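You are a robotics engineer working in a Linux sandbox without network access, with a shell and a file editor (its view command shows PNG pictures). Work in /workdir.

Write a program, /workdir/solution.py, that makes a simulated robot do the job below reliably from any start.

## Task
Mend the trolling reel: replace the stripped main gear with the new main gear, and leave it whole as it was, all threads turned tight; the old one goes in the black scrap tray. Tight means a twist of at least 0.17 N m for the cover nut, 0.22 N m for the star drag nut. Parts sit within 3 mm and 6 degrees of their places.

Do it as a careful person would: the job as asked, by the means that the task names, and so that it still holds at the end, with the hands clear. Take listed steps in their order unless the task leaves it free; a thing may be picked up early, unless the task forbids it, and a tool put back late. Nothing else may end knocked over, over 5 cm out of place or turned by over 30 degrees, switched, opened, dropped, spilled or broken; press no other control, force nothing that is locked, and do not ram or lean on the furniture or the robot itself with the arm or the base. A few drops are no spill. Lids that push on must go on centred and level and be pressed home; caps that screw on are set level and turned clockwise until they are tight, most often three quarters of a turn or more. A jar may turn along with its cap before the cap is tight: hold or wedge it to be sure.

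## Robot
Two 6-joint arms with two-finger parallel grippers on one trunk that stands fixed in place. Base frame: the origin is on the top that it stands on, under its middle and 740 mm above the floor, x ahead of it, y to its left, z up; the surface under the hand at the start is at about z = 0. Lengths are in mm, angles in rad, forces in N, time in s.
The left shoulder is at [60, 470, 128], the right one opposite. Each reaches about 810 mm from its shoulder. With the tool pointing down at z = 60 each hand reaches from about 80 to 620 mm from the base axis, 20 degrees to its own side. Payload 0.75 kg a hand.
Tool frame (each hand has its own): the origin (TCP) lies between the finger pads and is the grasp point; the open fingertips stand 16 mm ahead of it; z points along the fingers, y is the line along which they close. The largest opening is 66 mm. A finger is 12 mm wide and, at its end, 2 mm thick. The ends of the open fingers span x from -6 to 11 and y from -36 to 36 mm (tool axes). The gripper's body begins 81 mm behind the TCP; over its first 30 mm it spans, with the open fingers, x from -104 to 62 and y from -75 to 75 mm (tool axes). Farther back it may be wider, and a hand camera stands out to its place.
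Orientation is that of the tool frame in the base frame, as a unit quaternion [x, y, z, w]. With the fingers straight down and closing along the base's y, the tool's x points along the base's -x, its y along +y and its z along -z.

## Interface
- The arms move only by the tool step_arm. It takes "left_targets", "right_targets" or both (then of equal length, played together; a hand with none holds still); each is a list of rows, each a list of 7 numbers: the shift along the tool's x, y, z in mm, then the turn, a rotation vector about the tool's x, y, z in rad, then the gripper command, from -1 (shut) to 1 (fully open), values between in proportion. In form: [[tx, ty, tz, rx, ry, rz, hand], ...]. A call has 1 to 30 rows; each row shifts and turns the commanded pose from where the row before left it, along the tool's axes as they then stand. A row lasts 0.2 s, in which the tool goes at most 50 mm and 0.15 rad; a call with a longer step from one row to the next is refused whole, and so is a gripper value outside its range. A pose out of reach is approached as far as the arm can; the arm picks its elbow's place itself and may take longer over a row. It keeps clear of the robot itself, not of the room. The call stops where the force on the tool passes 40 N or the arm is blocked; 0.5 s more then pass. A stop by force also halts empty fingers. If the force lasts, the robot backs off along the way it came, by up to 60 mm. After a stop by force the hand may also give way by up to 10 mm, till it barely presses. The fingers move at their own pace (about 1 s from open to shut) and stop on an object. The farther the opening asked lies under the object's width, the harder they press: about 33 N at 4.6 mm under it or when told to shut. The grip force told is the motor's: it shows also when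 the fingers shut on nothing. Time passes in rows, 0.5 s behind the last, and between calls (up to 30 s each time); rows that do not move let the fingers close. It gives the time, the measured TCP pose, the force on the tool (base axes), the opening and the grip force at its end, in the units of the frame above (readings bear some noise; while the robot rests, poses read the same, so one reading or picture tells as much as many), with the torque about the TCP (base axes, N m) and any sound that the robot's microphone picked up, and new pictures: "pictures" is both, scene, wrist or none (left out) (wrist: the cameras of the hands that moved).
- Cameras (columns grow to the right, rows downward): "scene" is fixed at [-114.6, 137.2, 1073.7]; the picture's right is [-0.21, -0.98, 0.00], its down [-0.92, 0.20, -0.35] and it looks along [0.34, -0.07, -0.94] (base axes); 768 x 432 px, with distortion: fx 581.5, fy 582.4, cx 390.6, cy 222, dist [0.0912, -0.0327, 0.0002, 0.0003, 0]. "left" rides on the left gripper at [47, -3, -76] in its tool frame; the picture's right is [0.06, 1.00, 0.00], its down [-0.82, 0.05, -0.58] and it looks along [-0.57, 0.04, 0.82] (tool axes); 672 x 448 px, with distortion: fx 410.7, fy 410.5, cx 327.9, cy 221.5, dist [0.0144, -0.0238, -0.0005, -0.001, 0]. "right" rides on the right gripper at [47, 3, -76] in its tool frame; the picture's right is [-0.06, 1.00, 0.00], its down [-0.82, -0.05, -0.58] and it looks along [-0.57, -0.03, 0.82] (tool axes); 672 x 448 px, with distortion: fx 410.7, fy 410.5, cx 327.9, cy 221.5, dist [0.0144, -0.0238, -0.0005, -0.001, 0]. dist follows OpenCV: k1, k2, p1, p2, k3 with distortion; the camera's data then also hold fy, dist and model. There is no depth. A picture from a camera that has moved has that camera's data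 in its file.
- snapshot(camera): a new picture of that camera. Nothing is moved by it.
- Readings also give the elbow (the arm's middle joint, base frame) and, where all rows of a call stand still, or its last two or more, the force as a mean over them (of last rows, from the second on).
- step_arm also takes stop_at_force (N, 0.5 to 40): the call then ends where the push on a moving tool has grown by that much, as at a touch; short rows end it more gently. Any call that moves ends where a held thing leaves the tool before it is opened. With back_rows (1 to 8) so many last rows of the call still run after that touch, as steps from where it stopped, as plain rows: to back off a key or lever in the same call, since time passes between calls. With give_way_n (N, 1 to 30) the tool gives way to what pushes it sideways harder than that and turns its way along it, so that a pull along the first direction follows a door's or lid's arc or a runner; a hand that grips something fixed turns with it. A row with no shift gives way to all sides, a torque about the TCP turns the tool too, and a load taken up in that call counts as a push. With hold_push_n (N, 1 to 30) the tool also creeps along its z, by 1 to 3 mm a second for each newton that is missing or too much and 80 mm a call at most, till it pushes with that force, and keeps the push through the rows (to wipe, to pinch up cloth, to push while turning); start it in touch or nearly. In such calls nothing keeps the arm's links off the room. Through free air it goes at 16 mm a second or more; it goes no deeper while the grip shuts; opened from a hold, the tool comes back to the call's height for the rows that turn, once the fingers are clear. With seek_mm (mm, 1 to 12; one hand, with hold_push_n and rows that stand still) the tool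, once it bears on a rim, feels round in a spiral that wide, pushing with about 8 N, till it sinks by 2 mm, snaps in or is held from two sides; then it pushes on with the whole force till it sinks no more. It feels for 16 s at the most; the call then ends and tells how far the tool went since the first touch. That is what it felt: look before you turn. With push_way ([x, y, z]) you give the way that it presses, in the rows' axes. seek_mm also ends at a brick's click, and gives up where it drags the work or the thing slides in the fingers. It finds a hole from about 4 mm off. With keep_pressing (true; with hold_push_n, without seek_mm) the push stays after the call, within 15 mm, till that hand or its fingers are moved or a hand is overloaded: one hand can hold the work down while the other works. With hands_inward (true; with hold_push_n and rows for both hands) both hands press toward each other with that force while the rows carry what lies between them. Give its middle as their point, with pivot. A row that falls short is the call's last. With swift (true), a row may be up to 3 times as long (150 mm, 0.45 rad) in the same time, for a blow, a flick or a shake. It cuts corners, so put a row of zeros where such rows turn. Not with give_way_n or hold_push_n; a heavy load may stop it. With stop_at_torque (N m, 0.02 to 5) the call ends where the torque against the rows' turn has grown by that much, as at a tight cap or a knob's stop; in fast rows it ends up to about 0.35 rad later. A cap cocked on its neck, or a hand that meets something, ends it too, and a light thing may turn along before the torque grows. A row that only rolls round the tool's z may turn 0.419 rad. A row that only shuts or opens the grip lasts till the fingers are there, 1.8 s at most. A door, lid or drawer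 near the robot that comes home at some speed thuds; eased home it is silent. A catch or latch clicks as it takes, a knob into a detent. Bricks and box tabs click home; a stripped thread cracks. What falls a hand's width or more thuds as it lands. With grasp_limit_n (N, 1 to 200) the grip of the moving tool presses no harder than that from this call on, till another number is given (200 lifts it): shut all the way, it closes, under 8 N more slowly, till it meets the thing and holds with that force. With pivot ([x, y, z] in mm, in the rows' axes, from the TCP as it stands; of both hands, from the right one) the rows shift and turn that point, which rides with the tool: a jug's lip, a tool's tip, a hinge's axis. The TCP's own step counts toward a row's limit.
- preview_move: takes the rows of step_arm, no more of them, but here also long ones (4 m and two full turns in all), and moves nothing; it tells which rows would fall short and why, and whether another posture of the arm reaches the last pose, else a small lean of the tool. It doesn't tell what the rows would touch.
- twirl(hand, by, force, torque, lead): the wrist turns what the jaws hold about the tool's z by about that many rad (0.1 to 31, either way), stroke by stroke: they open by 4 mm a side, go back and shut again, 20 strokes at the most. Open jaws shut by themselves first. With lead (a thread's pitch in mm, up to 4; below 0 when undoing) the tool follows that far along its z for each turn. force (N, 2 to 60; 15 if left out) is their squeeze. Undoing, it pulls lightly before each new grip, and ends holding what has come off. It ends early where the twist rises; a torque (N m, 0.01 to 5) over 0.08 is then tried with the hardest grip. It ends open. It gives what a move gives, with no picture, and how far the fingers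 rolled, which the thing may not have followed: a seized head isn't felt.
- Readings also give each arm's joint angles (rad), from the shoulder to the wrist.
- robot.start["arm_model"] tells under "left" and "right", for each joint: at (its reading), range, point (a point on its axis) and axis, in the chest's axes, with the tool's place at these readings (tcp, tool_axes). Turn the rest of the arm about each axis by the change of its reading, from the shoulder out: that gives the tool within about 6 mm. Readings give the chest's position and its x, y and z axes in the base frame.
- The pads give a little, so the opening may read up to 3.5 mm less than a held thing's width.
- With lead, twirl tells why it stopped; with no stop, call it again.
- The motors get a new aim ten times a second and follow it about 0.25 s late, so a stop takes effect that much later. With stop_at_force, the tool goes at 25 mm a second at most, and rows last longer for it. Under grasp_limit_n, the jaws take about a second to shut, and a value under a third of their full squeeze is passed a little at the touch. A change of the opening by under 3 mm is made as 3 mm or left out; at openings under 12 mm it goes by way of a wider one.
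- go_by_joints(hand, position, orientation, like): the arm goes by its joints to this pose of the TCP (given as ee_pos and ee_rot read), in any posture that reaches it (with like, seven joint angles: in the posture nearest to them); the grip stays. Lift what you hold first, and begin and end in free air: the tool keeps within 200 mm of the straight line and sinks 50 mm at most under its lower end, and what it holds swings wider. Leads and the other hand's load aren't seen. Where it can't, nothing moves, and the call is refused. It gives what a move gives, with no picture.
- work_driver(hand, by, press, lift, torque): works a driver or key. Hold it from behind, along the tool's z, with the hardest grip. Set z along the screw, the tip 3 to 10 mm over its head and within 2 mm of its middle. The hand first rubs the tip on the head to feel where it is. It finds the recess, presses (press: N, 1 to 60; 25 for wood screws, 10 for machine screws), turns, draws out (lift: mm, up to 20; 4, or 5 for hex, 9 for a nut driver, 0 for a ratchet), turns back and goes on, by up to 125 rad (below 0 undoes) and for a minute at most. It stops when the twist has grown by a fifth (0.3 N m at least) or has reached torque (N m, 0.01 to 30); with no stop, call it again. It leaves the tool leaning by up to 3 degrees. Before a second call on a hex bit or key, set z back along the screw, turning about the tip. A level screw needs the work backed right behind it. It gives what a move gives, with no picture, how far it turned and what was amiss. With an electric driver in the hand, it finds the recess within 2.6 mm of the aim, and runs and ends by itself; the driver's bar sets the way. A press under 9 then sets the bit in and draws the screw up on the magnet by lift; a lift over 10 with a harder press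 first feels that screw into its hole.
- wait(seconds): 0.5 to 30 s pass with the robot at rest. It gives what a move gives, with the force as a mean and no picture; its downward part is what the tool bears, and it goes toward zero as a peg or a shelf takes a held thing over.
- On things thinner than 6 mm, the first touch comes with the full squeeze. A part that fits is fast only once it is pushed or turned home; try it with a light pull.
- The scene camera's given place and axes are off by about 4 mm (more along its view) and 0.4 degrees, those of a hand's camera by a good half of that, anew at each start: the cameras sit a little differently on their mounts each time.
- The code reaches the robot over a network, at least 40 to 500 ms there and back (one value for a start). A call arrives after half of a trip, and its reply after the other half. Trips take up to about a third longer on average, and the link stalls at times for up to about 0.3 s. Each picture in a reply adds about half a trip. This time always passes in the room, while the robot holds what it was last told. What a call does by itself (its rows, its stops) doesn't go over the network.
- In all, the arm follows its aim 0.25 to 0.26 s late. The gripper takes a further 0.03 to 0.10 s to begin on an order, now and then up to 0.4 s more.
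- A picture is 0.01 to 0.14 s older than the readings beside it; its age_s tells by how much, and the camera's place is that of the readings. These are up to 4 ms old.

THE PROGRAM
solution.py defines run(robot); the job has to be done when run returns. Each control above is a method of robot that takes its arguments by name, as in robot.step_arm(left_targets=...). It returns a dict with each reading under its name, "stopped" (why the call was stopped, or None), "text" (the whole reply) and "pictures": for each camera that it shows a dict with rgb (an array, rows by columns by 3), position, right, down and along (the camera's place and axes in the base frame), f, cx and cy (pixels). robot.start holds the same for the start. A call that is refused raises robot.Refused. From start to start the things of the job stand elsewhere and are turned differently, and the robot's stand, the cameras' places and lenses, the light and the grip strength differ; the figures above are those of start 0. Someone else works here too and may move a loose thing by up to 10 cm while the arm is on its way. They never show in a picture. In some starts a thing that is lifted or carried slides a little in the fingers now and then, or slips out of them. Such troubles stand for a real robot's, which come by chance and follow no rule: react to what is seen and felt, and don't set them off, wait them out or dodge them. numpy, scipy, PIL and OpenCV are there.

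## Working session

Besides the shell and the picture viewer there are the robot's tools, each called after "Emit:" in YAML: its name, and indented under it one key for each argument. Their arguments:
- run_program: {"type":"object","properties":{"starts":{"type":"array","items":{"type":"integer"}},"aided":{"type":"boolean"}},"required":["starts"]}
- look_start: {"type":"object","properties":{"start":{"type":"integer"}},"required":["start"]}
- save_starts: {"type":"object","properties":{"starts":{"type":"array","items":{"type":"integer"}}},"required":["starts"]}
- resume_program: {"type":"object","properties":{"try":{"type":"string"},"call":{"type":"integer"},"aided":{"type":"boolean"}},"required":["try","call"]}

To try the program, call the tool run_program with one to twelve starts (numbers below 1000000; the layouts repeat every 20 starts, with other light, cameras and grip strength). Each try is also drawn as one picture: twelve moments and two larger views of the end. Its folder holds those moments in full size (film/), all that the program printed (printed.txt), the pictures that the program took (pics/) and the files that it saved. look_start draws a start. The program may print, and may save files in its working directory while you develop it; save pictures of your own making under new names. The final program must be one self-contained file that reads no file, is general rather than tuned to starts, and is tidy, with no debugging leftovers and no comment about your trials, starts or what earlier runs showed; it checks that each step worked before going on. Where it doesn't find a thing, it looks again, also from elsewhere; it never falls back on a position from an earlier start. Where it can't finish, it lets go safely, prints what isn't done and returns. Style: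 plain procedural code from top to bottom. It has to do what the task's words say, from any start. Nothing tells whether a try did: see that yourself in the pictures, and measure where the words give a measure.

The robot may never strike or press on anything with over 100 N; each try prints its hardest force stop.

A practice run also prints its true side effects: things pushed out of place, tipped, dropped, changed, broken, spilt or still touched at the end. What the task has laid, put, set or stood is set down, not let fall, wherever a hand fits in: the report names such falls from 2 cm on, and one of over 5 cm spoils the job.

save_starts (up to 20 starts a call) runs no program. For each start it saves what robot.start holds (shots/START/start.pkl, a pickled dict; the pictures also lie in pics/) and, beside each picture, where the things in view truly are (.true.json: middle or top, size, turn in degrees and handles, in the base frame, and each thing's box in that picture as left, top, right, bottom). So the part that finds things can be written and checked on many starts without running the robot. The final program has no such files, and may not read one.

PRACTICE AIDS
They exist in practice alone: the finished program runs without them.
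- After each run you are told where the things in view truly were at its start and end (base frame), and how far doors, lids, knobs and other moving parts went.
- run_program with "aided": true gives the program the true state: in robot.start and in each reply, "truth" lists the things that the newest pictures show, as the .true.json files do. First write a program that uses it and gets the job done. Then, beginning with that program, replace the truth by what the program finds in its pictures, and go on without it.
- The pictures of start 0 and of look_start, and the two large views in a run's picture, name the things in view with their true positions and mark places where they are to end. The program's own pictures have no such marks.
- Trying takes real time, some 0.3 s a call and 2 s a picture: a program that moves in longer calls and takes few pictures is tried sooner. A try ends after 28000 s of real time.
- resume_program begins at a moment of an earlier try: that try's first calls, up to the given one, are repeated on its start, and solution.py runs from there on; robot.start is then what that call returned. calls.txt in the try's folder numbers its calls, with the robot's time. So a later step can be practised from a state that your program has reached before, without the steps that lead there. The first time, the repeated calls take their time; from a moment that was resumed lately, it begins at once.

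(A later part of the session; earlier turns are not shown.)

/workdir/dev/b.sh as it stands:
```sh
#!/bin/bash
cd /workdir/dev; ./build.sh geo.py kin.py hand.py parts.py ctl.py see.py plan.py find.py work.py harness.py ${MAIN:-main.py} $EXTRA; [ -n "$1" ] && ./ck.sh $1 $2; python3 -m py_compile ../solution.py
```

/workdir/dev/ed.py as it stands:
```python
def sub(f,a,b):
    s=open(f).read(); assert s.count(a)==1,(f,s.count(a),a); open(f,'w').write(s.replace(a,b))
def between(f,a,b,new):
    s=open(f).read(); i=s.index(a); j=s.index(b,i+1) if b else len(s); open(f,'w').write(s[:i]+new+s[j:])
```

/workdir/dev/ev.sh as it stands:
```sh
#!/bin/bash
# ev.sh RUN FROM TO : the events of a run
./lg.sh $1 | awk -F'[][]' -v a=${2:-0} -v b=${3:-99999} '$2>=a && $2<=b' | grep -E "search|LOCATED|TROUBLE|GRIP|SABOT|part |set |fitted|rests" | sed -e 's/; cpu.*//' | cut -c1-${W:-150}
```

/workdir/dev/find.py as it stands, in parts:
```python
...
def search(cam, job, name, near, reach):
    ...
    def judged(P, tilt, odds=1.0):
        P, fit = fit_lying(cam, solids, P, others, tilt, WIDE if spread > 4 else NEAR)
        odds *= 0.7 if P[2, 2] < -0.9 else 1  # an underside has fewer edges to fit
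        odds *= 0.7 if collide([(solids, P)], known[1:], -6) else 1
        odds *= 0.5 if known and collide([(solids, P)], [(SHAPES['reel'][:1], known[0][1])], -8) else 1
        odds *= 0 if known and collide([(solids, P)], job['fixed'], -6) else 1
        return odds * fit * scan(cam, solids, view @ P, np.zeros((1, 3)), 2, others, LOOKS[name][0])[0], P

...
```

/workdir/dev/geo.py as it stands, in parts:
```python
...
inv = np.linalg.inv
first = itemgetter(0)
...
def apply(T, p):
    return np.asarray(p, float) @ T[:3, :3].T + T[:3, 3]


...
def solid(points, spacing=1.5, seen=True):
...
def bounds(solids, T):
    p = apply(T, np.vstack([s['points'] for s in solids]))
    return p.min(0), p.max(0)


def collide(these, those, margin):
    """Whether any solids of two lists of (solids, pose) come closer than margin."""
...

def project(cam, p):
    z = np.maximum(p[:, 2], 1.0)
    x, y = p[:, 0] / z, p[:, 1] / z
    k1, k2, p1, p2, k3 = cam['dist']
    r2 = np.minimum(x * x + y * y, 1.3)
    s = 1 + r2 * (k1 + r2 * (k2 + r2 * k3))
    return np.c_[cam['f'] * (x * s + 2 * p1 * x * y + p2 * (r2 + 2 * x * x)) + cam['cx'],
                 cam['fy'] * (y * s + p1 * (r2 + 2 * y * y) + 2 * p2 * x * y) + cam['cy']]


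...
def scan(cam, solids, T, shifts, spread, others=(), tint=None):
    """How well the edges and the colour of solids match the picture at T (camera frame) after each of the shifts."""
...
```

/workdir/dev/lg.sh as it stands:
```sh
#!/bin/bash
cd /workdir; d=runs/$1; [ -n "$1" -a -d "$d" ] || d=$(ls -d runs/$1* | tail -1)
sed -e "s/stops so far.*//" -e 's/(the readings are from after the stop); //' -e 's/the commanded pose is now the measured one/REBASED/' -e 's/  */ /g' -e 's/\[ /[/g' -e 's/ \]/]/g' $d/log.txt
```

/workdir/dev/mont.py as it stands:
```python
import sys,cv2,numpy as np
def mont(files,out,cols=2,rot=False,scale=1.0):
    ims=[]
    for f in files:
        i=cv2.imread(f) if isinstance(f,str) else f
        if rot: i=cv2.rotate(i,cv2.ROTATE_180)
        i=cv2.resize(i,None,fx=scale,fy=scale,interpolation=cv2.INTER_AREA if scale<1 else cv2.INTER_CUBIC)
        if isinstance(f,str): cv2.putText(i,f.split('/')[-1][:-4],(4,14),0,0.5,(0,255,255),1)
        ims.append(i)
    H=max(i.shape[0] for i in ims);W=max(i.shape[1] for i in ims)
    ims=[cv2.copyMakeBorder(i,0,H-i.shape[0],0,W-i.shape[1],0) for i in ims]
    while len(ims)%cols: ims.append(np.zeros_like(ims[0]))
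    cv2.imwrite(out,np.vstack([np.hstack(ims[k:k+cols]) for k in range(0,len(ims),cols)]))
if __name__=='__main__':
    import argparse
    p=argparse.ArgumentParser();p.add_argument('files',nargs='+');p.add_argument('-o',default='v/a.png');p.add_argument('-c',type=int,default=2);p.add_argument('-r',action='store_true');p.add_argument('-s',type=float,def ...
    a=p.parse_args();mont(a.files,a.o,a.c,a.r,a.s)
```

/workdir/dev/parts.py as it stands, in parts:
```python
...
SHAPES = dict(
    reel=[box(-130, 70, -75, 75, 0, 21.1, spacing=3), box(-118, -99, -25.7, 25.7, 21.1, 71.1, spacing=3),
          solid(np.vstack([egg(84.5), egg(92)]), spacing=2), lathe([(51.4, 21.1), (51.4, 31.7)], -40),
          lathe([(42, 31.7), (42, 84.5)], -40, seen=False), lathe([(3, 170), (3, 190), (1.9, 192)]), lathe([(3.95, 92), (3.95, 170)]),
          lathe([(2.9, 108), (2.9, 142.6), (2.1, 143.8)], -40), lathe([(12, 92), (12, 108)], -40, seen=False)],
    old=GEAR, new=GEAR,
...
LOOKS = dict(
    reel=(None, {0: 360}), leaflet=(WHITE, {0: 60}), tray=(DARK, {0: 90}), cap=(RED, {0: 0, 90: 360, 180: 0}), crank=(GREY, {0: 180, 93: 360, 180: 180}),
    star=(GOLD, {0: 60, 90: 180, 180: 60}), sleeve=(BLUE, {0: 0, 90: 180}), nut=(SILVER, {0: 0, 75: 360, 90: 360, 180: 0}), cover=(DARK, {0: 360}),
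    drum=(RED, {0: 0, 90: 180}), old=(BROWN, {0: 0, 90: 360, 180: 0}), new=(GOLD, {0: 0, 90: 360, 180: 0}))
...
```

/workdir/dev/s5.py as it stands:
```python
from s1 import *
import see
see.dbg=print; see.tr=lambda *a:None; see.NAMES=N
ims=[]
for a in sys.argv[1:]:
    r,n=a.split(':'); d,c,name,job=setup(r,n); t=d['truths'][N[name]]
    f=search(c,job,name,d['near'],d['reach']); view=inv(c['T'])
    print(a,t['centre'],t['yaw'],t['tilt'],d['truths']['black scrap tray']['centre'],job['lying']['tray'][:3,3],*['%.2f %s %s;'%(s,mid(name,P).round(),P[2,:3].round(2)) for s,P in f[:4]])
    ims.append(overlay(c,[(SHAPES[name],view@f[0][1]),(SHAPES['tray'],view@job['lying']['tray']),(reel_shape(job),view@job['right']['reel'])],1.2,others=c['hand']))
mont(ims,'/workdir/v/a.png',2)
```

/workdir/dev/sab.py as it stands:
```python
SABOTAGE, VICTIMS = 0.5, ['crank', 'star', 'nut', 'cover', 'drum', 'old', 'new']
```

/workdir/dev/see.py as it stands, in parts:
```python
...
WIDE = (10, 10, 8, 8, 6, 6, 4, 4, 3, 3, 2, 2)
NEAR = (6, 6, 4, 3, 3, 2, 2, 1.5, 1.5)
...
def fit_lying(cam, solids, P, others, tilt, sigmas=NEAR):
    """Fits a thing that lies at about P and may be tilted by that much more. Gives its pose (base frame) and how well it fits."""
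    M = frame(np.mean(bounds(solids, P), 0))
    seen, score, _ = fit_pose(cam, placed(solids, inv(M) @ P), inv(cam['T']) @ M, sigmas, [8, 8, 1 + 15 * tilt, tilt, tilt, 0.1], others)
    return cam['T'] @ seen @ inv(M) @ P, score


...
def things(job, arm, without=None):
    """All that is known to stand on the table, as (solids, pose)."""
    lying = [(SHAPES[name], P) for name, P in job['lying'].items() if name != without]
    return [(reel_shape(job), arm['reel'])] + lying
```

```bash
cd /workdir/dev; python3 - <<'E'
from ed import *
sub('find.py','''        odds *= 0.5 if known and collide([(solids, P)], [(SHAPES['reel'][:1], known[0][1])], -8) else 1
''','''        odds *= 0.5 if known and sunk(solids, inv(known[0][1]) @ P, SHAPES['reel'][0]) > 8 else 1
''')
sub('geo.py','''def project(''','''def sunk(solids, T, body):
    """How deep the corners of solids at T lie in another solid."""
    p = apply(T, np.vstack([s['points'] for s in solids]))
    return -(p @ body['planes'][:, :3].T + body['planes'][:, 3]).max(1).min()


def project(''')
E
export OMP_NUM_THREADS=1; python3 s5.py 035_start123:86 035_start123:83 034_start119:592 034_start118:624
```

```text
035_start123:86 [166.0, -80.0, 25.0] -123.0 108 [172.0, -240.0, 15.0] [ 168.5  -241.17   -2.09] 0.45 [164. -81.  25.] [ 0.2   0.92 -0.34]; 0.23 [161. -78.  14.] [-0.02  0.96 -0.28]; 0.15 [ 142. -111.   12.] [-0.05  0.95 -0.3 ]; 0.13 [ 145. -112.   21.] [-0.19  0.9  -0.4 ];
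035_start123:83 [166.0, -80.0, 25.0] -123.0 108 [172.0, -240.0, 15.0] [ 168.5  -241.17   -2.09] 0.35 [162. -84.  17.] [ 0.18  0.97 -0.17]; 0.17 [160. -85.  11.] [ 0.04  0.99 -0.14]; 0.14 [57. 12. 18.] [-0.04 -0.02  1.  ]; 0.12 [ 63. -67.   9.] [-0.08  0.98 -0.15];
034_start119:592 [148.0, -179.0, 47.0] 102.0 180 [170.0, -228.0, 15.0] [ 168.96 -229.62   -2.57] 0.34 [ 138. -159.    8.] [-0.01 -0.03  1.  ]; 0.15 [ 145. -164.   39.] [-0.01  0.99  0.14]; 0.12 [ 132. -155.    9.] [0.   1.   0.01]; 0.11 [ 133. -154.    9.] [0. 1. 0.];
034_start118:624 [361.0, -5.0, 11.0] -134.0 74 [191.0, -278.0, 15.0] [ 198.74 -271.83   -2.24] 0.31 [541. 343.  24.] [0.12 0.07 0.99]; 0.08 [544. 345.  13.] [-0.    1.   -0.02]; 0.08 [557. 359.  13.] [-0.    0.94  0.33]; 0.07 [556. 340.  13.] [0.   0.98 0.22];
```

View /workdir/v/a.png

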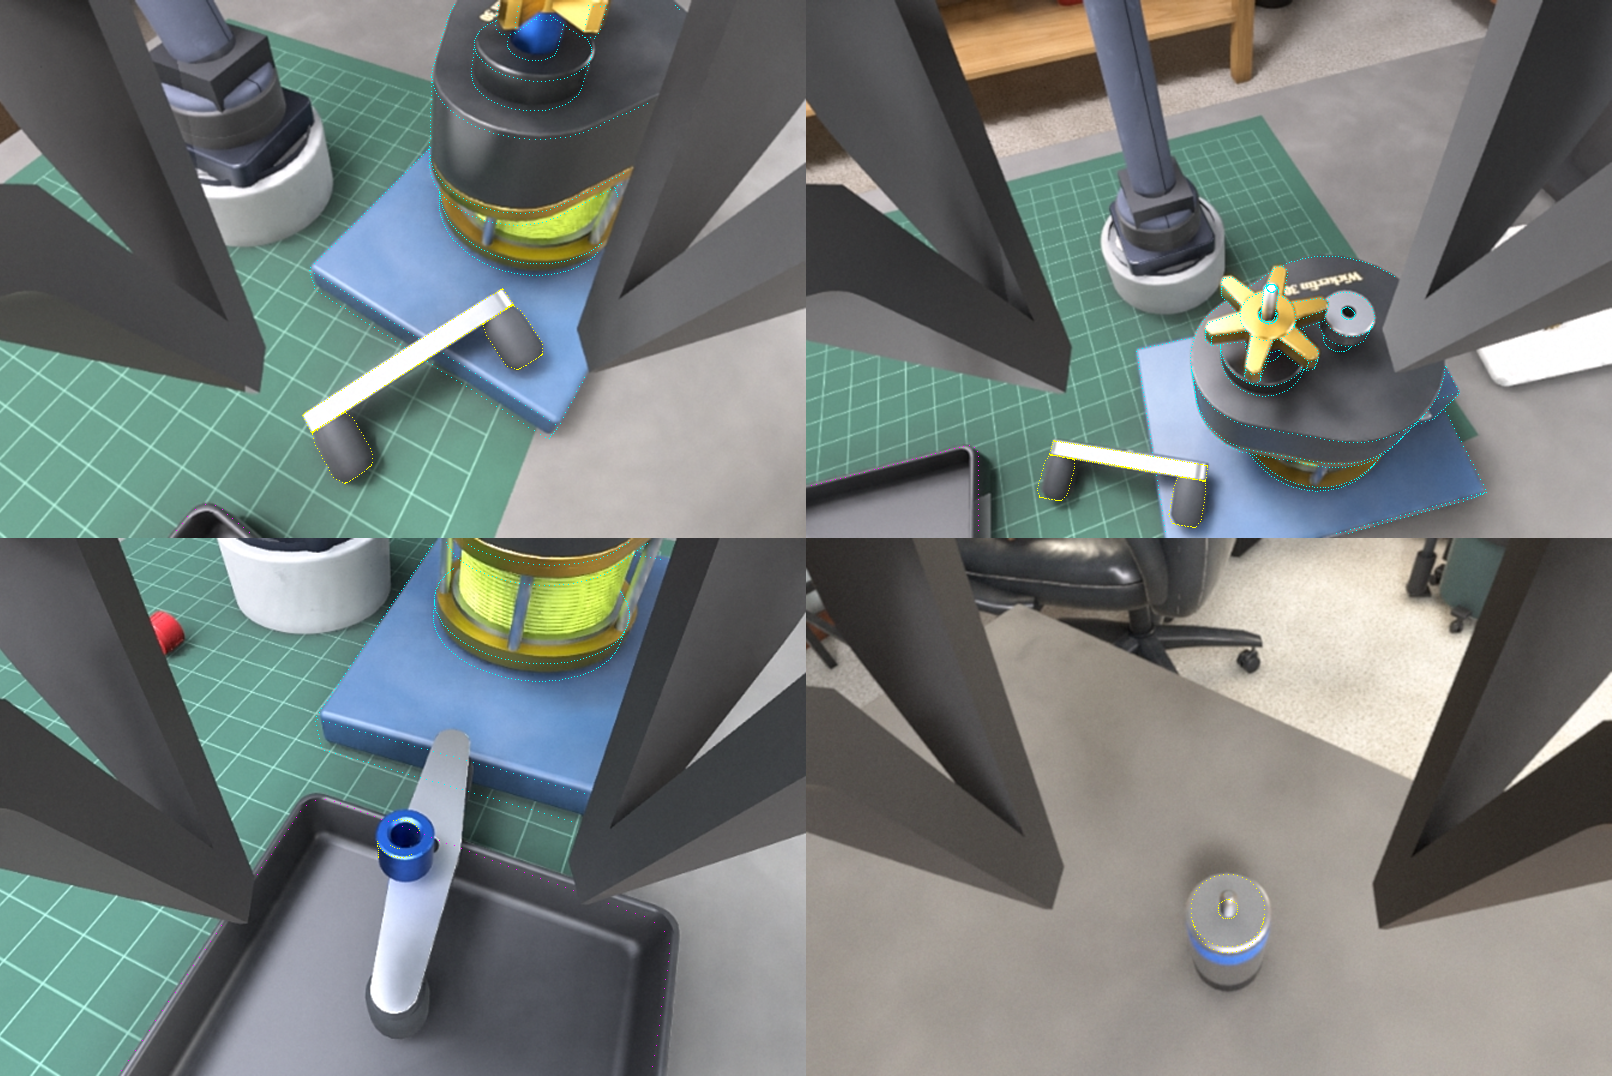

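```bash
cd /workdir/dev; python3 - <<'E'
from ed import *
between('find.py','def search(','    view, pixel =','''def odds_of(job, solids, P):
    """How credible it is that a part lies at P, from 0 to 1."""
    known, part = things(job, job['right']), [(solids, P)]
    doubts = ((0.0, collide(part, job['fixed'], -6)),
              (0.4, bounds(solids, P)[0][2] > 16 and not collide(part, known, 10)),  # in the air
              (0.5, sunk(solids, inv(known[0][1]) @ P, SHAPES['reel'][0]) > 8),
              (0.7, collide(part, known[1:], -6)),  # these may have been pushed aside
              (0.7, P[2, 2] < -0.9))  # an underside has fewer edges to fit
    return np.prod([odds for odds, holds in doubts if holds])


def search(cam, job, name, near, reach):
    """Looks over a picture for a thing within reach of near. Gives (score, pose) of what may be it, the best first."""
    def judged(P, tilt, odds=1.0):
        P, fit = fit_lying(cam, solids, P, others, tilt, WIDE if spread > 4 else NEAR)
        odds *= odds_of(job, solids, P) if known else 1
        return odds * fit * scan(cam, solids, view @ P, np.zeros((1, 3)), 2, others, LOOKS[name][0])[0], P

''')
E
export OMP_NUM_THREADS=1; python3 s5.py 035_start123:86 034_start118:624; EXTRA=sab.py ./b.sh
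```

```text
035_start123:86 [166.0, -80.0, 25.0] -123.0 108 [172.0, -240.0, 15.0] [ 168.5  -241.17   -2.09] 0.45 [164. -81.  25.] [ 0.2   0.92 -0.34]; 0.23 [161. -78.  14.] [-0.02  0.96 -0.28]; 0.15 [ 142. -111.   12.] [-0.05  0.95 -0.3 ]; 0.13 [ 145. -112.   21.] [-0.19  0.9  -0.4 ];
034_start118:624 [361.0, -5.0, 11.0] -134.0 74 [191.0, -278.0, 15.0] [ 198.74 -271.83   -2.24] 0.31 [541. 343.  24.] [0.12 0.07 0.99]; 0.08 [544. 345.  13.] [-0.    1.   -0.02]; 0.08 [557. 359.  13.] [-0.    0.94  0.33]; 0.07 [556. 340.  13.] [0.   0.98 0.22];
```

Emit:
run_program:
  starts: [127,128,129,130,131,132]
  aided: true

```text
start 127: the program ran to its end; ended at 2632 s after 1579 calls; force stops 2, the hardest at 46 N; side effects: none; picture: runs/036_start127/film.png
truly, at the start (base frame, mm): trolling reel middle [174.0, 7.0, 96.0], turned -75.0 degrees; new main gear middle [141.0, 279.0, 13.0], turned -59.0 degrees; side cover middle [175.0, 5.0, 117.0], turned -75.0 degrees; spacer sleeve middle [182.0, -22.0, 150.0], turned -75.0 degrees; reel crank middle [182.0, -22.0, 187.0], turned -75.0 degrees; cover nut middle [171.0, 17.0, 142.0], turned -75.0 degrees; star drag nut middle [182.0, -22.0, 164.0], turned -75.0 degrees; crank cap middle [182.0, -22.0, 189.0], turned -75.0 degrees; black scrap tray top [143.0, -233.0, 4.0], turned -89.0 degrees; gear change leaflet middle [468.0, -102.0, 133.0], turned -93.0 degrees; black scrap tray middle [143.0, -233.0, 15.0], turned -89.0 degrees; white spares tray middle [141.0, 279.0, 8.0], turned -59.0 degrees
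truly, at the end (base frame, mm): trolling reel middle [172.0, 1.0, 96.0], turned -75.0 degrees; new main gear middle [180.0, -28.0, 105.0], turned 6.0 degrees; side cover middle [173.0, 0.0, 117.0], turned -72.0 degrees; spacer sleeve middle [180.0, -27.0, 150.0], turned -75.0 degrees; reel crank middle [180.0, -27.0, 187.0], turned 105.0 degrees; cover nut middle [170.0, 11.0, 143.0], turned 122.0 degrees; star drag nut middle [180.0, -27.0, 164.0], turned -34.0 degrees; crank cap middle [180.0, -27.0, 189.0], turned -79.0 degrees; stripped main gear middle [122.0, -235.0, 13.0], turned -106.0 degrees; black scrap tray top [122.0, -234.0, 4.0], turned -80.0 degrees; decoy motor middle [480.0, 390.0, 27.0], turned 102.0 degrees; white spares tray middle [141.0, 279.0, 8.0], turned -59.0 degrees; black scrap tray middle [122.0, -234.0, 15.0], turned -80.0 degrees
Mishap: the star drag nut has slipped from the fingers.
Mishap: the cover nut has slipped from the fingers.
Mishap: the drag drum has slipped from the fingers.
Mishap: the stripped gear has slipped from the fingers.
Mishap: the drag drum has slipped from the fingers.
Mishap: the side cover has slipped from the fingers.
Mishap: the crank has slipped from the fingers.
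Mishap: the crank has slipped from the fingers.
The reel is mended.

start 128: the program ran to its end; ended at 2915 s after 1423 calls; force stops 0; side effects: none; picture: runs/036_start128/film.png
truly, at the start (base frame, mm): trolling reel middle [191.0, -63.0, 96.0], turned -98.0 degrees; new main gear middle [195.0, 238.0, 13.0], turned -94.0 degrees; side cover middle [191.0, -65.0, 117.0], turned -98.0 degrees; reel crank middle [187.0, -93.0, 187.0], turned -98.0 degrees; cover nut middle [192.0, -53.0, 142.0], turned -98.0 degrees; star drag nut middle [187.0, -93.0, 164.0], turned -98.0 degrees; crank cap middle [187.0, -93.0, 189.0], turned -98.0 degrees; black scrap tray top [185.0, -270.0, 4.0], turned -90.0 degrees; black scrap tray middle [185.0, -270.0, 15.0], turned -90.0 degrees; decoy motor middle [530.0, 340.0, 27.0], turned 102.0 degrees; gear change leaflet middle [504.0, -87.0, 133.0], turned -92.0 degrees; white spares tray middle [195.0, 238.0, 8.0], turned -94.0 degrees
truly, at the end (base frame, mm): trolling reel middle [191.0, -63.0, 96.0], turned -98.0 degrees; new main gear middle [415.0, -477.0, 9.0], turned 107.0 degrees; drag drum middle [350.0, -467.0, 5.0], turned 172.0 degrees; side cover middle [447.0, -593.0, 25.0], turned -108.0 degrees; spacer sleeve middle [296.0, -553.0, 8.0], turned 161.0 degrees; reel crank middle [293.0, -627.0, 18.0], turned 145.0 degrees; cover nut middle [346.0, -553.0, 13.0], turned -82.0 degrees; star drag nut middle [279.0, -480.0, 6.0], turned 178.0 degrees; crank cap middle [249.0, -548.0, 9.0], turned 155.0 degrees; stripped main gear middle [183.0, -269.0, 13.0], turned -113.0 degrees; black scrap tray top [183.0, -269.0, 4.0], turned -91.0 degrees; black scrap tray middle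 [183.0, -269.0, 15.0], turned -91.0 degrees; decoy motor middle [530.0, 340.0, 27.0], turned 102.0 degrees; white spares tray middle [195.0, 238.0, 8.0], turned -94.0 degrees
Mishap: the star drag nut has slipped from the fingers.
Mishap: the cover nut has slipped from the fingers.
Mishap: the drag drum has slipped from the fingers.
Mishap: the new gear has slipped from the fingers.
Mishap: the new gear is not where it was.
Mishap: the new gear is not where it was.
Mishap: the new gear is not where it was.
Mishap: a place is out of reach.
Mishap: the new gear is not where it was.
Mishap: the new gear is not where it was.
Not done: fit the new gear; fit the drag drum; fit the side cover; fit the cover nut; fit the spacer sleeve; fit the star drag nut; fit the crank; fit the crank cap.

start 129: the program ran to its end; ended at 3470 s after 1417 calls; force stops 0; side effects: none; picture: runs/036_start129/film.png
truly, at the start (base frame, mm): trolling reel middle [153.0, 36.0, 96.0], turned -91.0 degrees; new main gear middle [168.0, 270.0, 13.0], turned -103.0 degrees; side cover middle [153.0, 34.0, 117.0], turned -91.0 degrees; spacer sleeve middle [153.0, 6.0, 150.0], turned -91.0 degrees; reel crank middle [153.0, 6.0, 187.0], turned -91.0 degrees; cover nut middle [154.0, 46.0, 142.0], turned -91.0 degrees; star drag nut middle [153.0, 6.0, 164.0], turned -91.0 degrees; crank cap middle [153.0, 6.0, 189.0], turned -91.0 degrees; black scrap tray top [146.0, -231.0, 4.0], turned -92.0 degrees; gear change leaflet middle [471.0, -102.0, 133.0], turned -88.0 degrees; black scrap tray middle [146.0, -231.0, 15.0], turned -92.0 degrees; white spares tray middle [168.0, 270.0, 8.0], turned -103.0 degrees
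truly, at the end (base frame, mm): trolling reel middle [153.0, 35.0, 96.0], turned -91.0 degrees; new main gear middle [152.0, 6.0, 105.0], turned -120.0 degrees; drag drum middle [152.0, 5.0, 119.0], turned 78.0 degrees; side cover middle [176.0, -12.0, 146.0], turned -98.0 degrees; spacer sleeve middle [283.0, -553.0, 8.0], turned 161.0 degrees; reel crank middle [278.0, -625.0, 18.0], turned 146.0 degrees; cover nut middle [336.0, -553.0, 13.0], turned -18.0 degrees; star drag nut middle [267.0, -484.0, 6.0], turned -179.0 degrees; crank cap middle [234.0, -552.0, 9.0], turned 157.0 degrees; stripped main gear middle [146.0, -234.0, 13.0], turned -111.0 degrees; black scrap tray top [146.0, -231.0, 4.0], turned -92.0 degrees; decoy motor middle [480.0, 390.0, 27.0], turned 102.0 degrees; white spares tray middle [171.0, 270.0, 8.0], turned -103.0 degrees; black scrap tray middle [146.0, -231.0, 15.0], turned -92.0 degrees
Mishap: the crank has slipped from the fingers.
Mishap: the star drag nut has slipped from the fingers.
Mishap: the drag drum has slipped from the fingers.
Mishap: the stripped gear has slipped from the fingers.
Mishap: the new gear has slipped from the fingers.
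Mishap: the side cover has slipped from the fingers.
Mishap: the side cover is nowhere to be seen.
Mishap: the side cover is nowhere to be seen.
Mishap: the side cover is nowhere to be seen.
Mishap: the side cover is nowhere to be seen.
Mishap: the side cover is nowhere to be seen.
Mishap: the side cover is nowhere to be seen.
Not done: fit the side cover; fit the cover nut; fit the spacer sleeve; fit the star drag nut; fit the crank; fit the crank cap.

start 130: the program ran to its end; ended at 2872 s after 1540 calls; force stops 0; side effects: quiver motor was pushed out of place; quiver motor is still touched; picture: runs/036_start130/film.png
truly, at the start (base frame, mm): trolling reel middle [192.0, -54.0, 96.0], turned -66.0 degrees; new main gear middle [181.0, 231.0, 13.0], turned -119.0 degrees; side cover middle [193.0, -56.0, 117.0], turned -66.0 degrees; reel crank middle [205.0, -82.0, 187.0], turned -66.0 degrees; cover nut middle [188.0, -45.0, 142.0], turned -66.0 degrees; star drag nut middle [205.0, -82.0, 164.0], turned -66.0 degrees; crank cap middle [205.0, -82.0, 189.0], turned -66.0 degrees; black scrap tray top [191.0, -275.0, 4.0], turned -89.0 degrees; black scrap tray middle [191.0, -275.0, 15.0], turned -89.0 degrees; gear change leaflet middle [503.0, -148.0, 133.0], turned -94.0 degrees; decoy motor middle [530.0, 340.0, 27.0], turned 102.0 degrees; white spares tray middle [181.0, 231.0, 8.0], turned -119.0 degrees
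truly, at the end (base frame, mm): trolling reel middle [192.0, -55.0, 96.0], turned -66.0 degrees; side cover middle [192.0, -56.0, 117.0], turned -65.0 degrees; spacer sleeve middle [272.0, -556.0, 8.0], turned 159.0 degrees; reel crank middle [267.0, -630.0, 18.0], turned 146.0 degrees; cover nut middle [324.0, -555.0, 13.0], turned 142.0 degrees; star drag nut middle [252.0, -461.0, 6.0], turned 61.0 degrees; crank cap middle [224.0, -554.0, 9.0], turned 156.0 degrees; stripped main gear middle [189.0, -279.0, 13.0], turned -125.0 degrees; black scrap tray top [192.0, -286.0, 4.0], turned -95.0 degrees; decoy motor middle [173.0, 88.0, 27.0], turned -46.0 degrees; white spares tray middle [182.0, 231.0, 8.0], turned -119.0 degrees; black scrap tray middle [192.0, -286.0, 15.0], turned -95.0 degrees; gear change leaflet middle [503.0, -148.0, 133.0], turned -94.0 degrees
Mishap: the star drag nut has slipped from the fingers.
Mishap: the cover nut has slipped from the fingers.
Mishap: the side cover has slipped from the fingers.
Mishap: the new gear has slipped from the fingers.
Mishap: the new gear has slipped from the fingers.
Mishap: the drag drum has slipped from the fingers.
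Mishap: the cover nut has slipped from the fingers.
Mishap: the cover nut is not where it was.
Mishap: the cover nut is not where it was.
Mishap: the cover nut is not where it was.
Mishap: the cover nut does not come to rest on the table.
Mishap: the cover nut does not come to rest on the table.
Mishap: the cover nut does not come to rest on the table.
Not done: fit the cover nut; fit the spacer sleeve; fit the star drag nut; fit the crank; fit the crank cap.
The hands could not be drawn back: the cover nut does not come to rest on the table.

start 131: the program ran to its end; ended at 1042 s after 638 calls; force stops 0; side effects: none; picture: runs/036_start131/film.png
truly, at the start (base frame, mm): trolling reel middle [194.0, 29.0, 96.0], turned -99.0 degrees; new main gear middle [206.0, 263.0, 13.0], turned -106.0 degrees; side cover middle [194.0, 27.0, 117.0], turned -99.0 degrees; spacer sleeve middle [189.0, -1.0, 150.0], turned -99.0 degrees; reel crank middle [189.0, -1.0, 187.0], turned -99.0 degrees; cover nut middle [196.0, 39.0, 142.0], turned -99.0 degrees; star drag nut middle [189.0, -1.0, 164.0], turned -99.0 degrees; crank cap middle [189.0, -1.0, 189.0], turned -99.0 degrees; black scrap tray top [191.0, -177.0, 4.0], turned -95.0 degrees; gear change leaflet middle [502.0, -42.0, 133.0], turned -91.0 degrees; black scrap tray middle [191.0, -177.0, 15.0], turned -95.0 degrees; white spares tray middle [206.0, 263.0, 8.0], turned -106.0 degrees
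truly, at the end (base frame, mm): trolling reel middle [194.0, 28.0, 96.0], turned -99.0 degrees; new main gear middle [206.0, 263.0, 13.0], turned -106.0 degrees; side cover middle [194.0, 26.0, 117.0], turned -99.0 degrees; spacer sleeve middle [278.0, -550.0, 8.0], turned 160.0 degrees; reel crank middle [274.0, -624.0, 18.0], turned 144.0 degrees; cover nut middle [219.0, -95.0, 12.0], turned -32.0 degrees; star drag nut middle [260.0, -454.0, 6.0], turned -180.0 degrees; black scrap tray top [191.0, -187.0, 4.0], turned -97.0 degrees; decoy motor middle [530.0, 440.0, 27.0], turned 102.0 degrees; white spares tray middle [206.0, 263.0, 8.0], turned -106.0 degrees; black scrap tray middle [191.0, -187.0, 15.0], turned -97.0 degrees
Mishap: the crank has slipped from the fingers.
Mishap: the crank is not where it was.
Mishap: the cover nut has slipped from the fingers.
Mishap: the hand has no room to take the cover nut.
Mishap: the hand has no room to take the cover nut.
Mishap: the hand has no room to take the cover nut.
Mishap: the hand has no room to take the cover nut.
Mishap: the hand has no room to take the cover nut.
Mishap: the hand has no room to take the cover nut.
Not done: take off the cover nut; take off the side cover; take off the drag drum; put the stripped gear in the scrap tray; fit the new gear; fit the drag drum; fit the side cover; fit the cover nut; fit the spacer sleeve; fit the star drag nut; fit the crank; fit the crank cap.

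start 132: the program ran to its end; ended at 2188 s after 1348 calls; force stops 0; side effects: none; picture: runs/036_start132/film.png
truly, at the start (base frame, mm): trolling reel middle [187.0, -61.0, 96.0], turned -78.0 degrees; new main gear middle [208.0, 190.0, 13.0], turned -56.0 degrees; side cover middle [187.0, -63.0, 117.0], turned -78.0 degrees; reel crank middle [193.0, -91.0, 187.0], turned -78.0 degrees; cover nut middle [185.0, -52.0, 142.0], turned -78.0 degrees; star drag nut middle [193.0, -91.0, 164.0], turned -78.0 degrees; crank cap middle [193.0, -91.0, 189.0], turned -78.0 degrees; black scrap tray top [177.0, -283.0, 4.0], turned -92.0 degrees; black scrap tray middle [177.0, -283.0, 15.0], turned -92.0 degrees; gear change leaflet middle [511.0, -102.0, 133.0], turned -95.0 degrees; decoy motor middle [530.0, 340.0, 27.0], turned 102.0 degrees; white spares tray middle [208.0, 190.0, 8.0], turned -56.0 degrees
truly, at the end (base frame, mm): trolling reel middle [187.0, -61.0, 96.0], turned -79.0 degrees; new main gear middle [194.0, -90.0, 105.0], turned 1.0 degrees; side cover middle [189.0, -63.0, 117.0], turned -78.0 degrees; reel crank middle [194.0, -90.0, 187.0], turned -79.0 degrees; cover nut middle [186.0, -51.0, 143.0], turned 138.0 degrees; star drag nut middle [193.0, -91.0, 164.0], turned 91.0 degrees; crank cap middle [193.0, -91.0, 189.0], turned -82.0 degrees; stripped main gear middle [178.0, -284.0, 13.0], turned -125.0 degrees; black scrap tray top [177.0, -283.0, 4.0], turned -92.0 degrees; black scrap tray middle [177.0, -283.0, 15.0], turned -92.0 degrees; decoy motor middle [530.0, 340.0, 27.0], turned 102.0 degrees; white spares tray middle [208.0, 190.0, 8.0], turned -56.0 degrees
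Mishap: the crank has slipped from the fingers.
Mishap: the drag drum has slipped from the fingers.
Mishap: the stripped gear has slipped from the fingers.
Mishap: the drag drum has slipped from the fingers.
Mishap: the cover nut has slipped from the fingers.
The reel is mended.
```

```bash
cd /workdir/dev; for s in 128 130 131; do echo "== $s"; ./lg.sh 036_start$s | grep -E "SABOT|TROUB" | cut -c1-110 | tail -9; done; echo; n=$(./lg.sh 036_start128 | grep "SABOTAGE new" | head -1 | tr -d '[' | cut -d']' -f1); W=130 ./ev.sh 036_start128 $n $((n+260)) | grep -v "search.* 0.[01]"
```

```text
== 128
[601] TROUBLE the drag drum has slipped from the fingers [338.73 -450.06 93.08]
[703] SABOTAGE new [315.5, 1.3, 140.2]
[703] TROUBLE the new gear has slipped from the fingers [298.43 -471.1 296.15]
[851] TROUBLE the new gear is not where it was [405.17 -513.81 59.72]
[1005] TROUBLE the new gear is not where it was [370.84 -399.29 66.36]
[1139] TROUBLE the new gear is not where it was [373.62 -399.35 67.91]
[1256] TROUBLE a place is out of reach [398.41 -467.46 42.29]
[1305] TROUBLE the new gear is not where it was [371.49 -399.22 63.96]
[1411] TROUBLE the new gear is not where it was [223.92 -125.38 169.27]
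== 130
[907] TROUBLE the drag drum has slipped from the fingers [344.54 -461.36 222.86]
[1035] SABOTAGE nut [201.6, -74.2, 234.7]
[1035] TROUBLE the cover nut has slipped from the fingers [197.1 -62.06 240.36]
[1081] TROUBLE the cover nut is not where it was [248.22 -169.53 47.47]
[1144] TROUBLE the cover nut is not where it was [343.19 -549.45 76.88]
[1318] TROUBLE the cover nut is not where it was [340.66 -548.94 50.74]
[1511] TROUBLE the cover nut does not come to rest on the table [296.59 -469.55 299.25]
[1521] TROUBLE the cover nut does not come to rest on the table [296.59 -469.55 299.25]
[1530] TROUBLE the cover nut does not come to rest on the table [296.59 -469.55 299.25]
== 131
[127] TROUBLE the crank is not where it was [431.36 -563.15 57.38]
[514] SABOTAGE nut [228.3, -121.1, 241.9]
[514] TROUBLE the cover nut has slipped from the fingers [231.74 -112.76 240.22]
[548] TROUBLE the hand has no room to take the cover nut [298.23 -469.72 295.66]
[564] TROUBLE the hand has no room to take the cover nut [299.21 -469.72 296.03]
[580] TROUBLE the hand has no room to take the cover nut [299.5 -471.36 295.24]
[596] TROUBLE the hand has no room to take the cover nut [298.5 -469.01 296.42]
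[612] TROUBLE the hand has no room to take the cover nut [299.9 -470.33 296.22]
[628] TROUBLE the hand has no room to take the cover nut [298.8 -469.52 295.62]

[703] SABOTAGE new [315.5, 1.3, 140.2]
[703] TROUBLE the new gear has slipped from the fingers [298.43 -471.1 296.15]
[741] search new 0.45 [287. -25. 28.] 96; 0.38 [293. -25. 18.] 177; 0.37 [297. -23. 0.] 2
[769] search new 0.26 [289. -22. 19.] 168; 0.23 [282. -36. 27.] 89; 0.21 [282. -36. 27.] 88
[787] search new 0.25 [178. -96. 117.] 82; 0.25 [175. -100. 117.] 87; 0.24 [176. -99. 117.] 86
[795] search new 0.25 [183. -92. 120.] 87; 0.24 [227. -56. 120.] 93; 0.20 [227. -55. 119.] 90
[807] search new 0.27 [279. -28. 30.] 101; 0.25 [284. -29. 19.] 173; 0.20 [277. -28. 29.] 98
[814] LOCATED new [287.7 -27.86 17.48] [-0.03 -0.02 -1.] truth ([293.0, -35.0, 13.0], 41.0, 160)
[814] GRIP right new False lean -22.0 66.0
[819] part new 0.86 [-1.38 -1.99 -1.78 -0.05 -1.02 0.04] [286.32 -29.85 15.7]
[823] part new 0.86 [0.97 0.07 -1.63 0.23 1.44 -0.01] [287.3 -29.78 14.07]
[847] set new -3.0
[851] part new 0.15 [7.17 -12.74 0.22 -0.09 -0.11 5.7] [395.91 -512.26 14.85]
[851] TROUBLE the new gear is not where it was [405.17 -513.81 59.72]
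[887] search new 0.44 [384. -483. 18.] 179; 0.36 [390. -486. 0.] 0; 0.34 [380. -482. 27.] 94
[933] search new 0.24 [171. -101. 118.] 93; 0.23 [174. -100. 117.] 88; 0.23 [175. -99. 116.] 85
[959] search new 0.39 [366. -469. 38.] 89; 0.38 [373. -478. 28.] 91; 0.37 [374. -478. 27.] 90
```

```bash
cd /workdir/dev; ./lg.sh 036_start128 | awk -F'[][]' '$2>=703' | grep -E "search new 0.[2-9]|LOCATED|GRIP|part |set |TROUB" | sed -e 's/; cpu.*//' | cut -c1-125 | tail -42 | head -34; python3 vw.py 036_start128:741 036_start128:769 036_start128:823 036_start128:851 036_start128:887 036_start128:959 -c 3 -s 0.8
```

```text
[1115] part new 0.87 [-0.12 -0.33 -0.02 -0.06 -0. -5.7] [402.16 -467.15 16.79]
[1135] set new 1.0
[1139] part new 0.55 [-0.45 4.4 -2.27 -2.08 -0.84 3.11] [390.51 -428.77 25.41]
[1139] TROUBLE the new gear is not where it was [373.62 -399.35 67.91]
[1159] search new 0.26 [414. -475. 22.] 173; 0.15 [419. -476. 4.] 10; 0.14 [415. -474. 28.] 94
[1161] search new 0.29 [417. -477. 17.] 178; 0.19 [415. -478. 26.] 95; 0.14 [416. -479. 27.] 94
[1165] search new 0.29 [417. -476. 17.] 178; 0.15 [415. -476. 27.] 93; 0.14 [415. -476. 27.] 93
[1170] search new 0.24 [416. -475. 20.] 175; 0.13 [416. -473. 27.] 94; 0.11 [414. -473. 28.] 94
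[1175] search new 0.45 [415. -468. 18.] 178; 0.39 [421. -470. 0.] 0; 0.37 [412. -465. 28.] 96
[1205] search new 0.35 [407. -477. 30.] 105; 0.34 [407. -477. 30.] 105; 0.31 [417. -476. 20.] 174
[1222] search new 0.20 [181. -95. 118.] 87; 0.20 [186. -88. 118.] 86; 0.14 [181. -39. 134.] 87
[1228] search new 0.21 [171. -99. 120.] 93; 0.18 [204. -82. 118.] 94; 0.15 [163. -59. 118.] 88
[1230] search new 0.25 [174. -100. 117.] 88; 0.24 [175. -99. 117.] 86; 0.21 [172. -101. 118.] 92
[1232] search new 0.25 [186. -99. 117.] 89; 0.15 [152. -71. 118.] 92; 0.12 [199. -74. 117.] 89
[1235] search new 0.35 [410. -484. 29.] 107; 0.33 [416. -478. 20.] 174; 0.32 [410. -484. 30.] 106
[1247] search new 0.38 [416. -475. 20.] 177; 0.37 [404. -464. 28.] 90; 0.36 [404. -464. 28.] 90
[1249] LOCATED new [417.32 -476.61 17.39] [-0.02 -0.02 -1.] truth ([420.0, -480.0, 9.0], -58.0, 180)
[1249] GRIP right new False lean -31.0 66.0
[1254] part new 0.87 [0.89 -0.66 -0.78 0.53 0.91 5.66] [418.21 -477.27 16.61]
[1256] part new 0.87 [0.56 -0.31 -0.27 0.1 0.08 -0.01] [418.77 -477.58 16.34]
[1256] TROUBLE a place is out of reach [398.41 -467.46 42.29]
[1272] GRIP right new False lean -35.0 66.0
[1276] part new 0.87 [-0.48 0.58 -0.29 0.24 0.39 -0.02] [418.29 -477. 16.05]
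[1279] part new 0.87 [0.17 0.04 0.18 -0.18 -0.39 -5.69] [418.46 -476.96 16.22]
[1301] set new -0.2
[1305] part new 0.4 [3.02 -2.59 1.02 0.3 0.08 -6.47] [393.2 -436.3 27.29]
[1305] TROUBLE the new gear is not where it was [371.49 -399.22 63.96]
[1325] search new 0.26 [409. -472. 22.] 173; 0.15 [414. -473. 4.] 10; 0.14 [410. -472. 28.] 94
[1331] search new 0.22 [412. -473. 17.] 178; 0.14 [410. -472. 27.] 94; 0.12 [410. -473. 27.] 94
[1336] search new 0.23 [410. -472. 20.] 175; 0.12 [410. -469. 27.] 94; 0.12 [411. -477. 3.] 9
[1341] search new 0.45 [410. -464. 18.] 179; 0.41 [406. -461. 28.] 97; 0.38 [417. -467. 0.] 0
[1361] search new 0.20 [410. -470. 20.] 173; 0.20 [396. -466. 32.] 105; 0.18 [398. -467. 31.] 104
[1363] search new 0.35 [402. -473. 30.] 105; 0.33 [402. -473. 30.] 105; 0.32 [411. -472. 20.] 174
[1380] search new 0.23 [174. -100. 117.] 88; 0.23 [171. -101. 118.] 93; 0.22 [179. -95. 116.] 81
```

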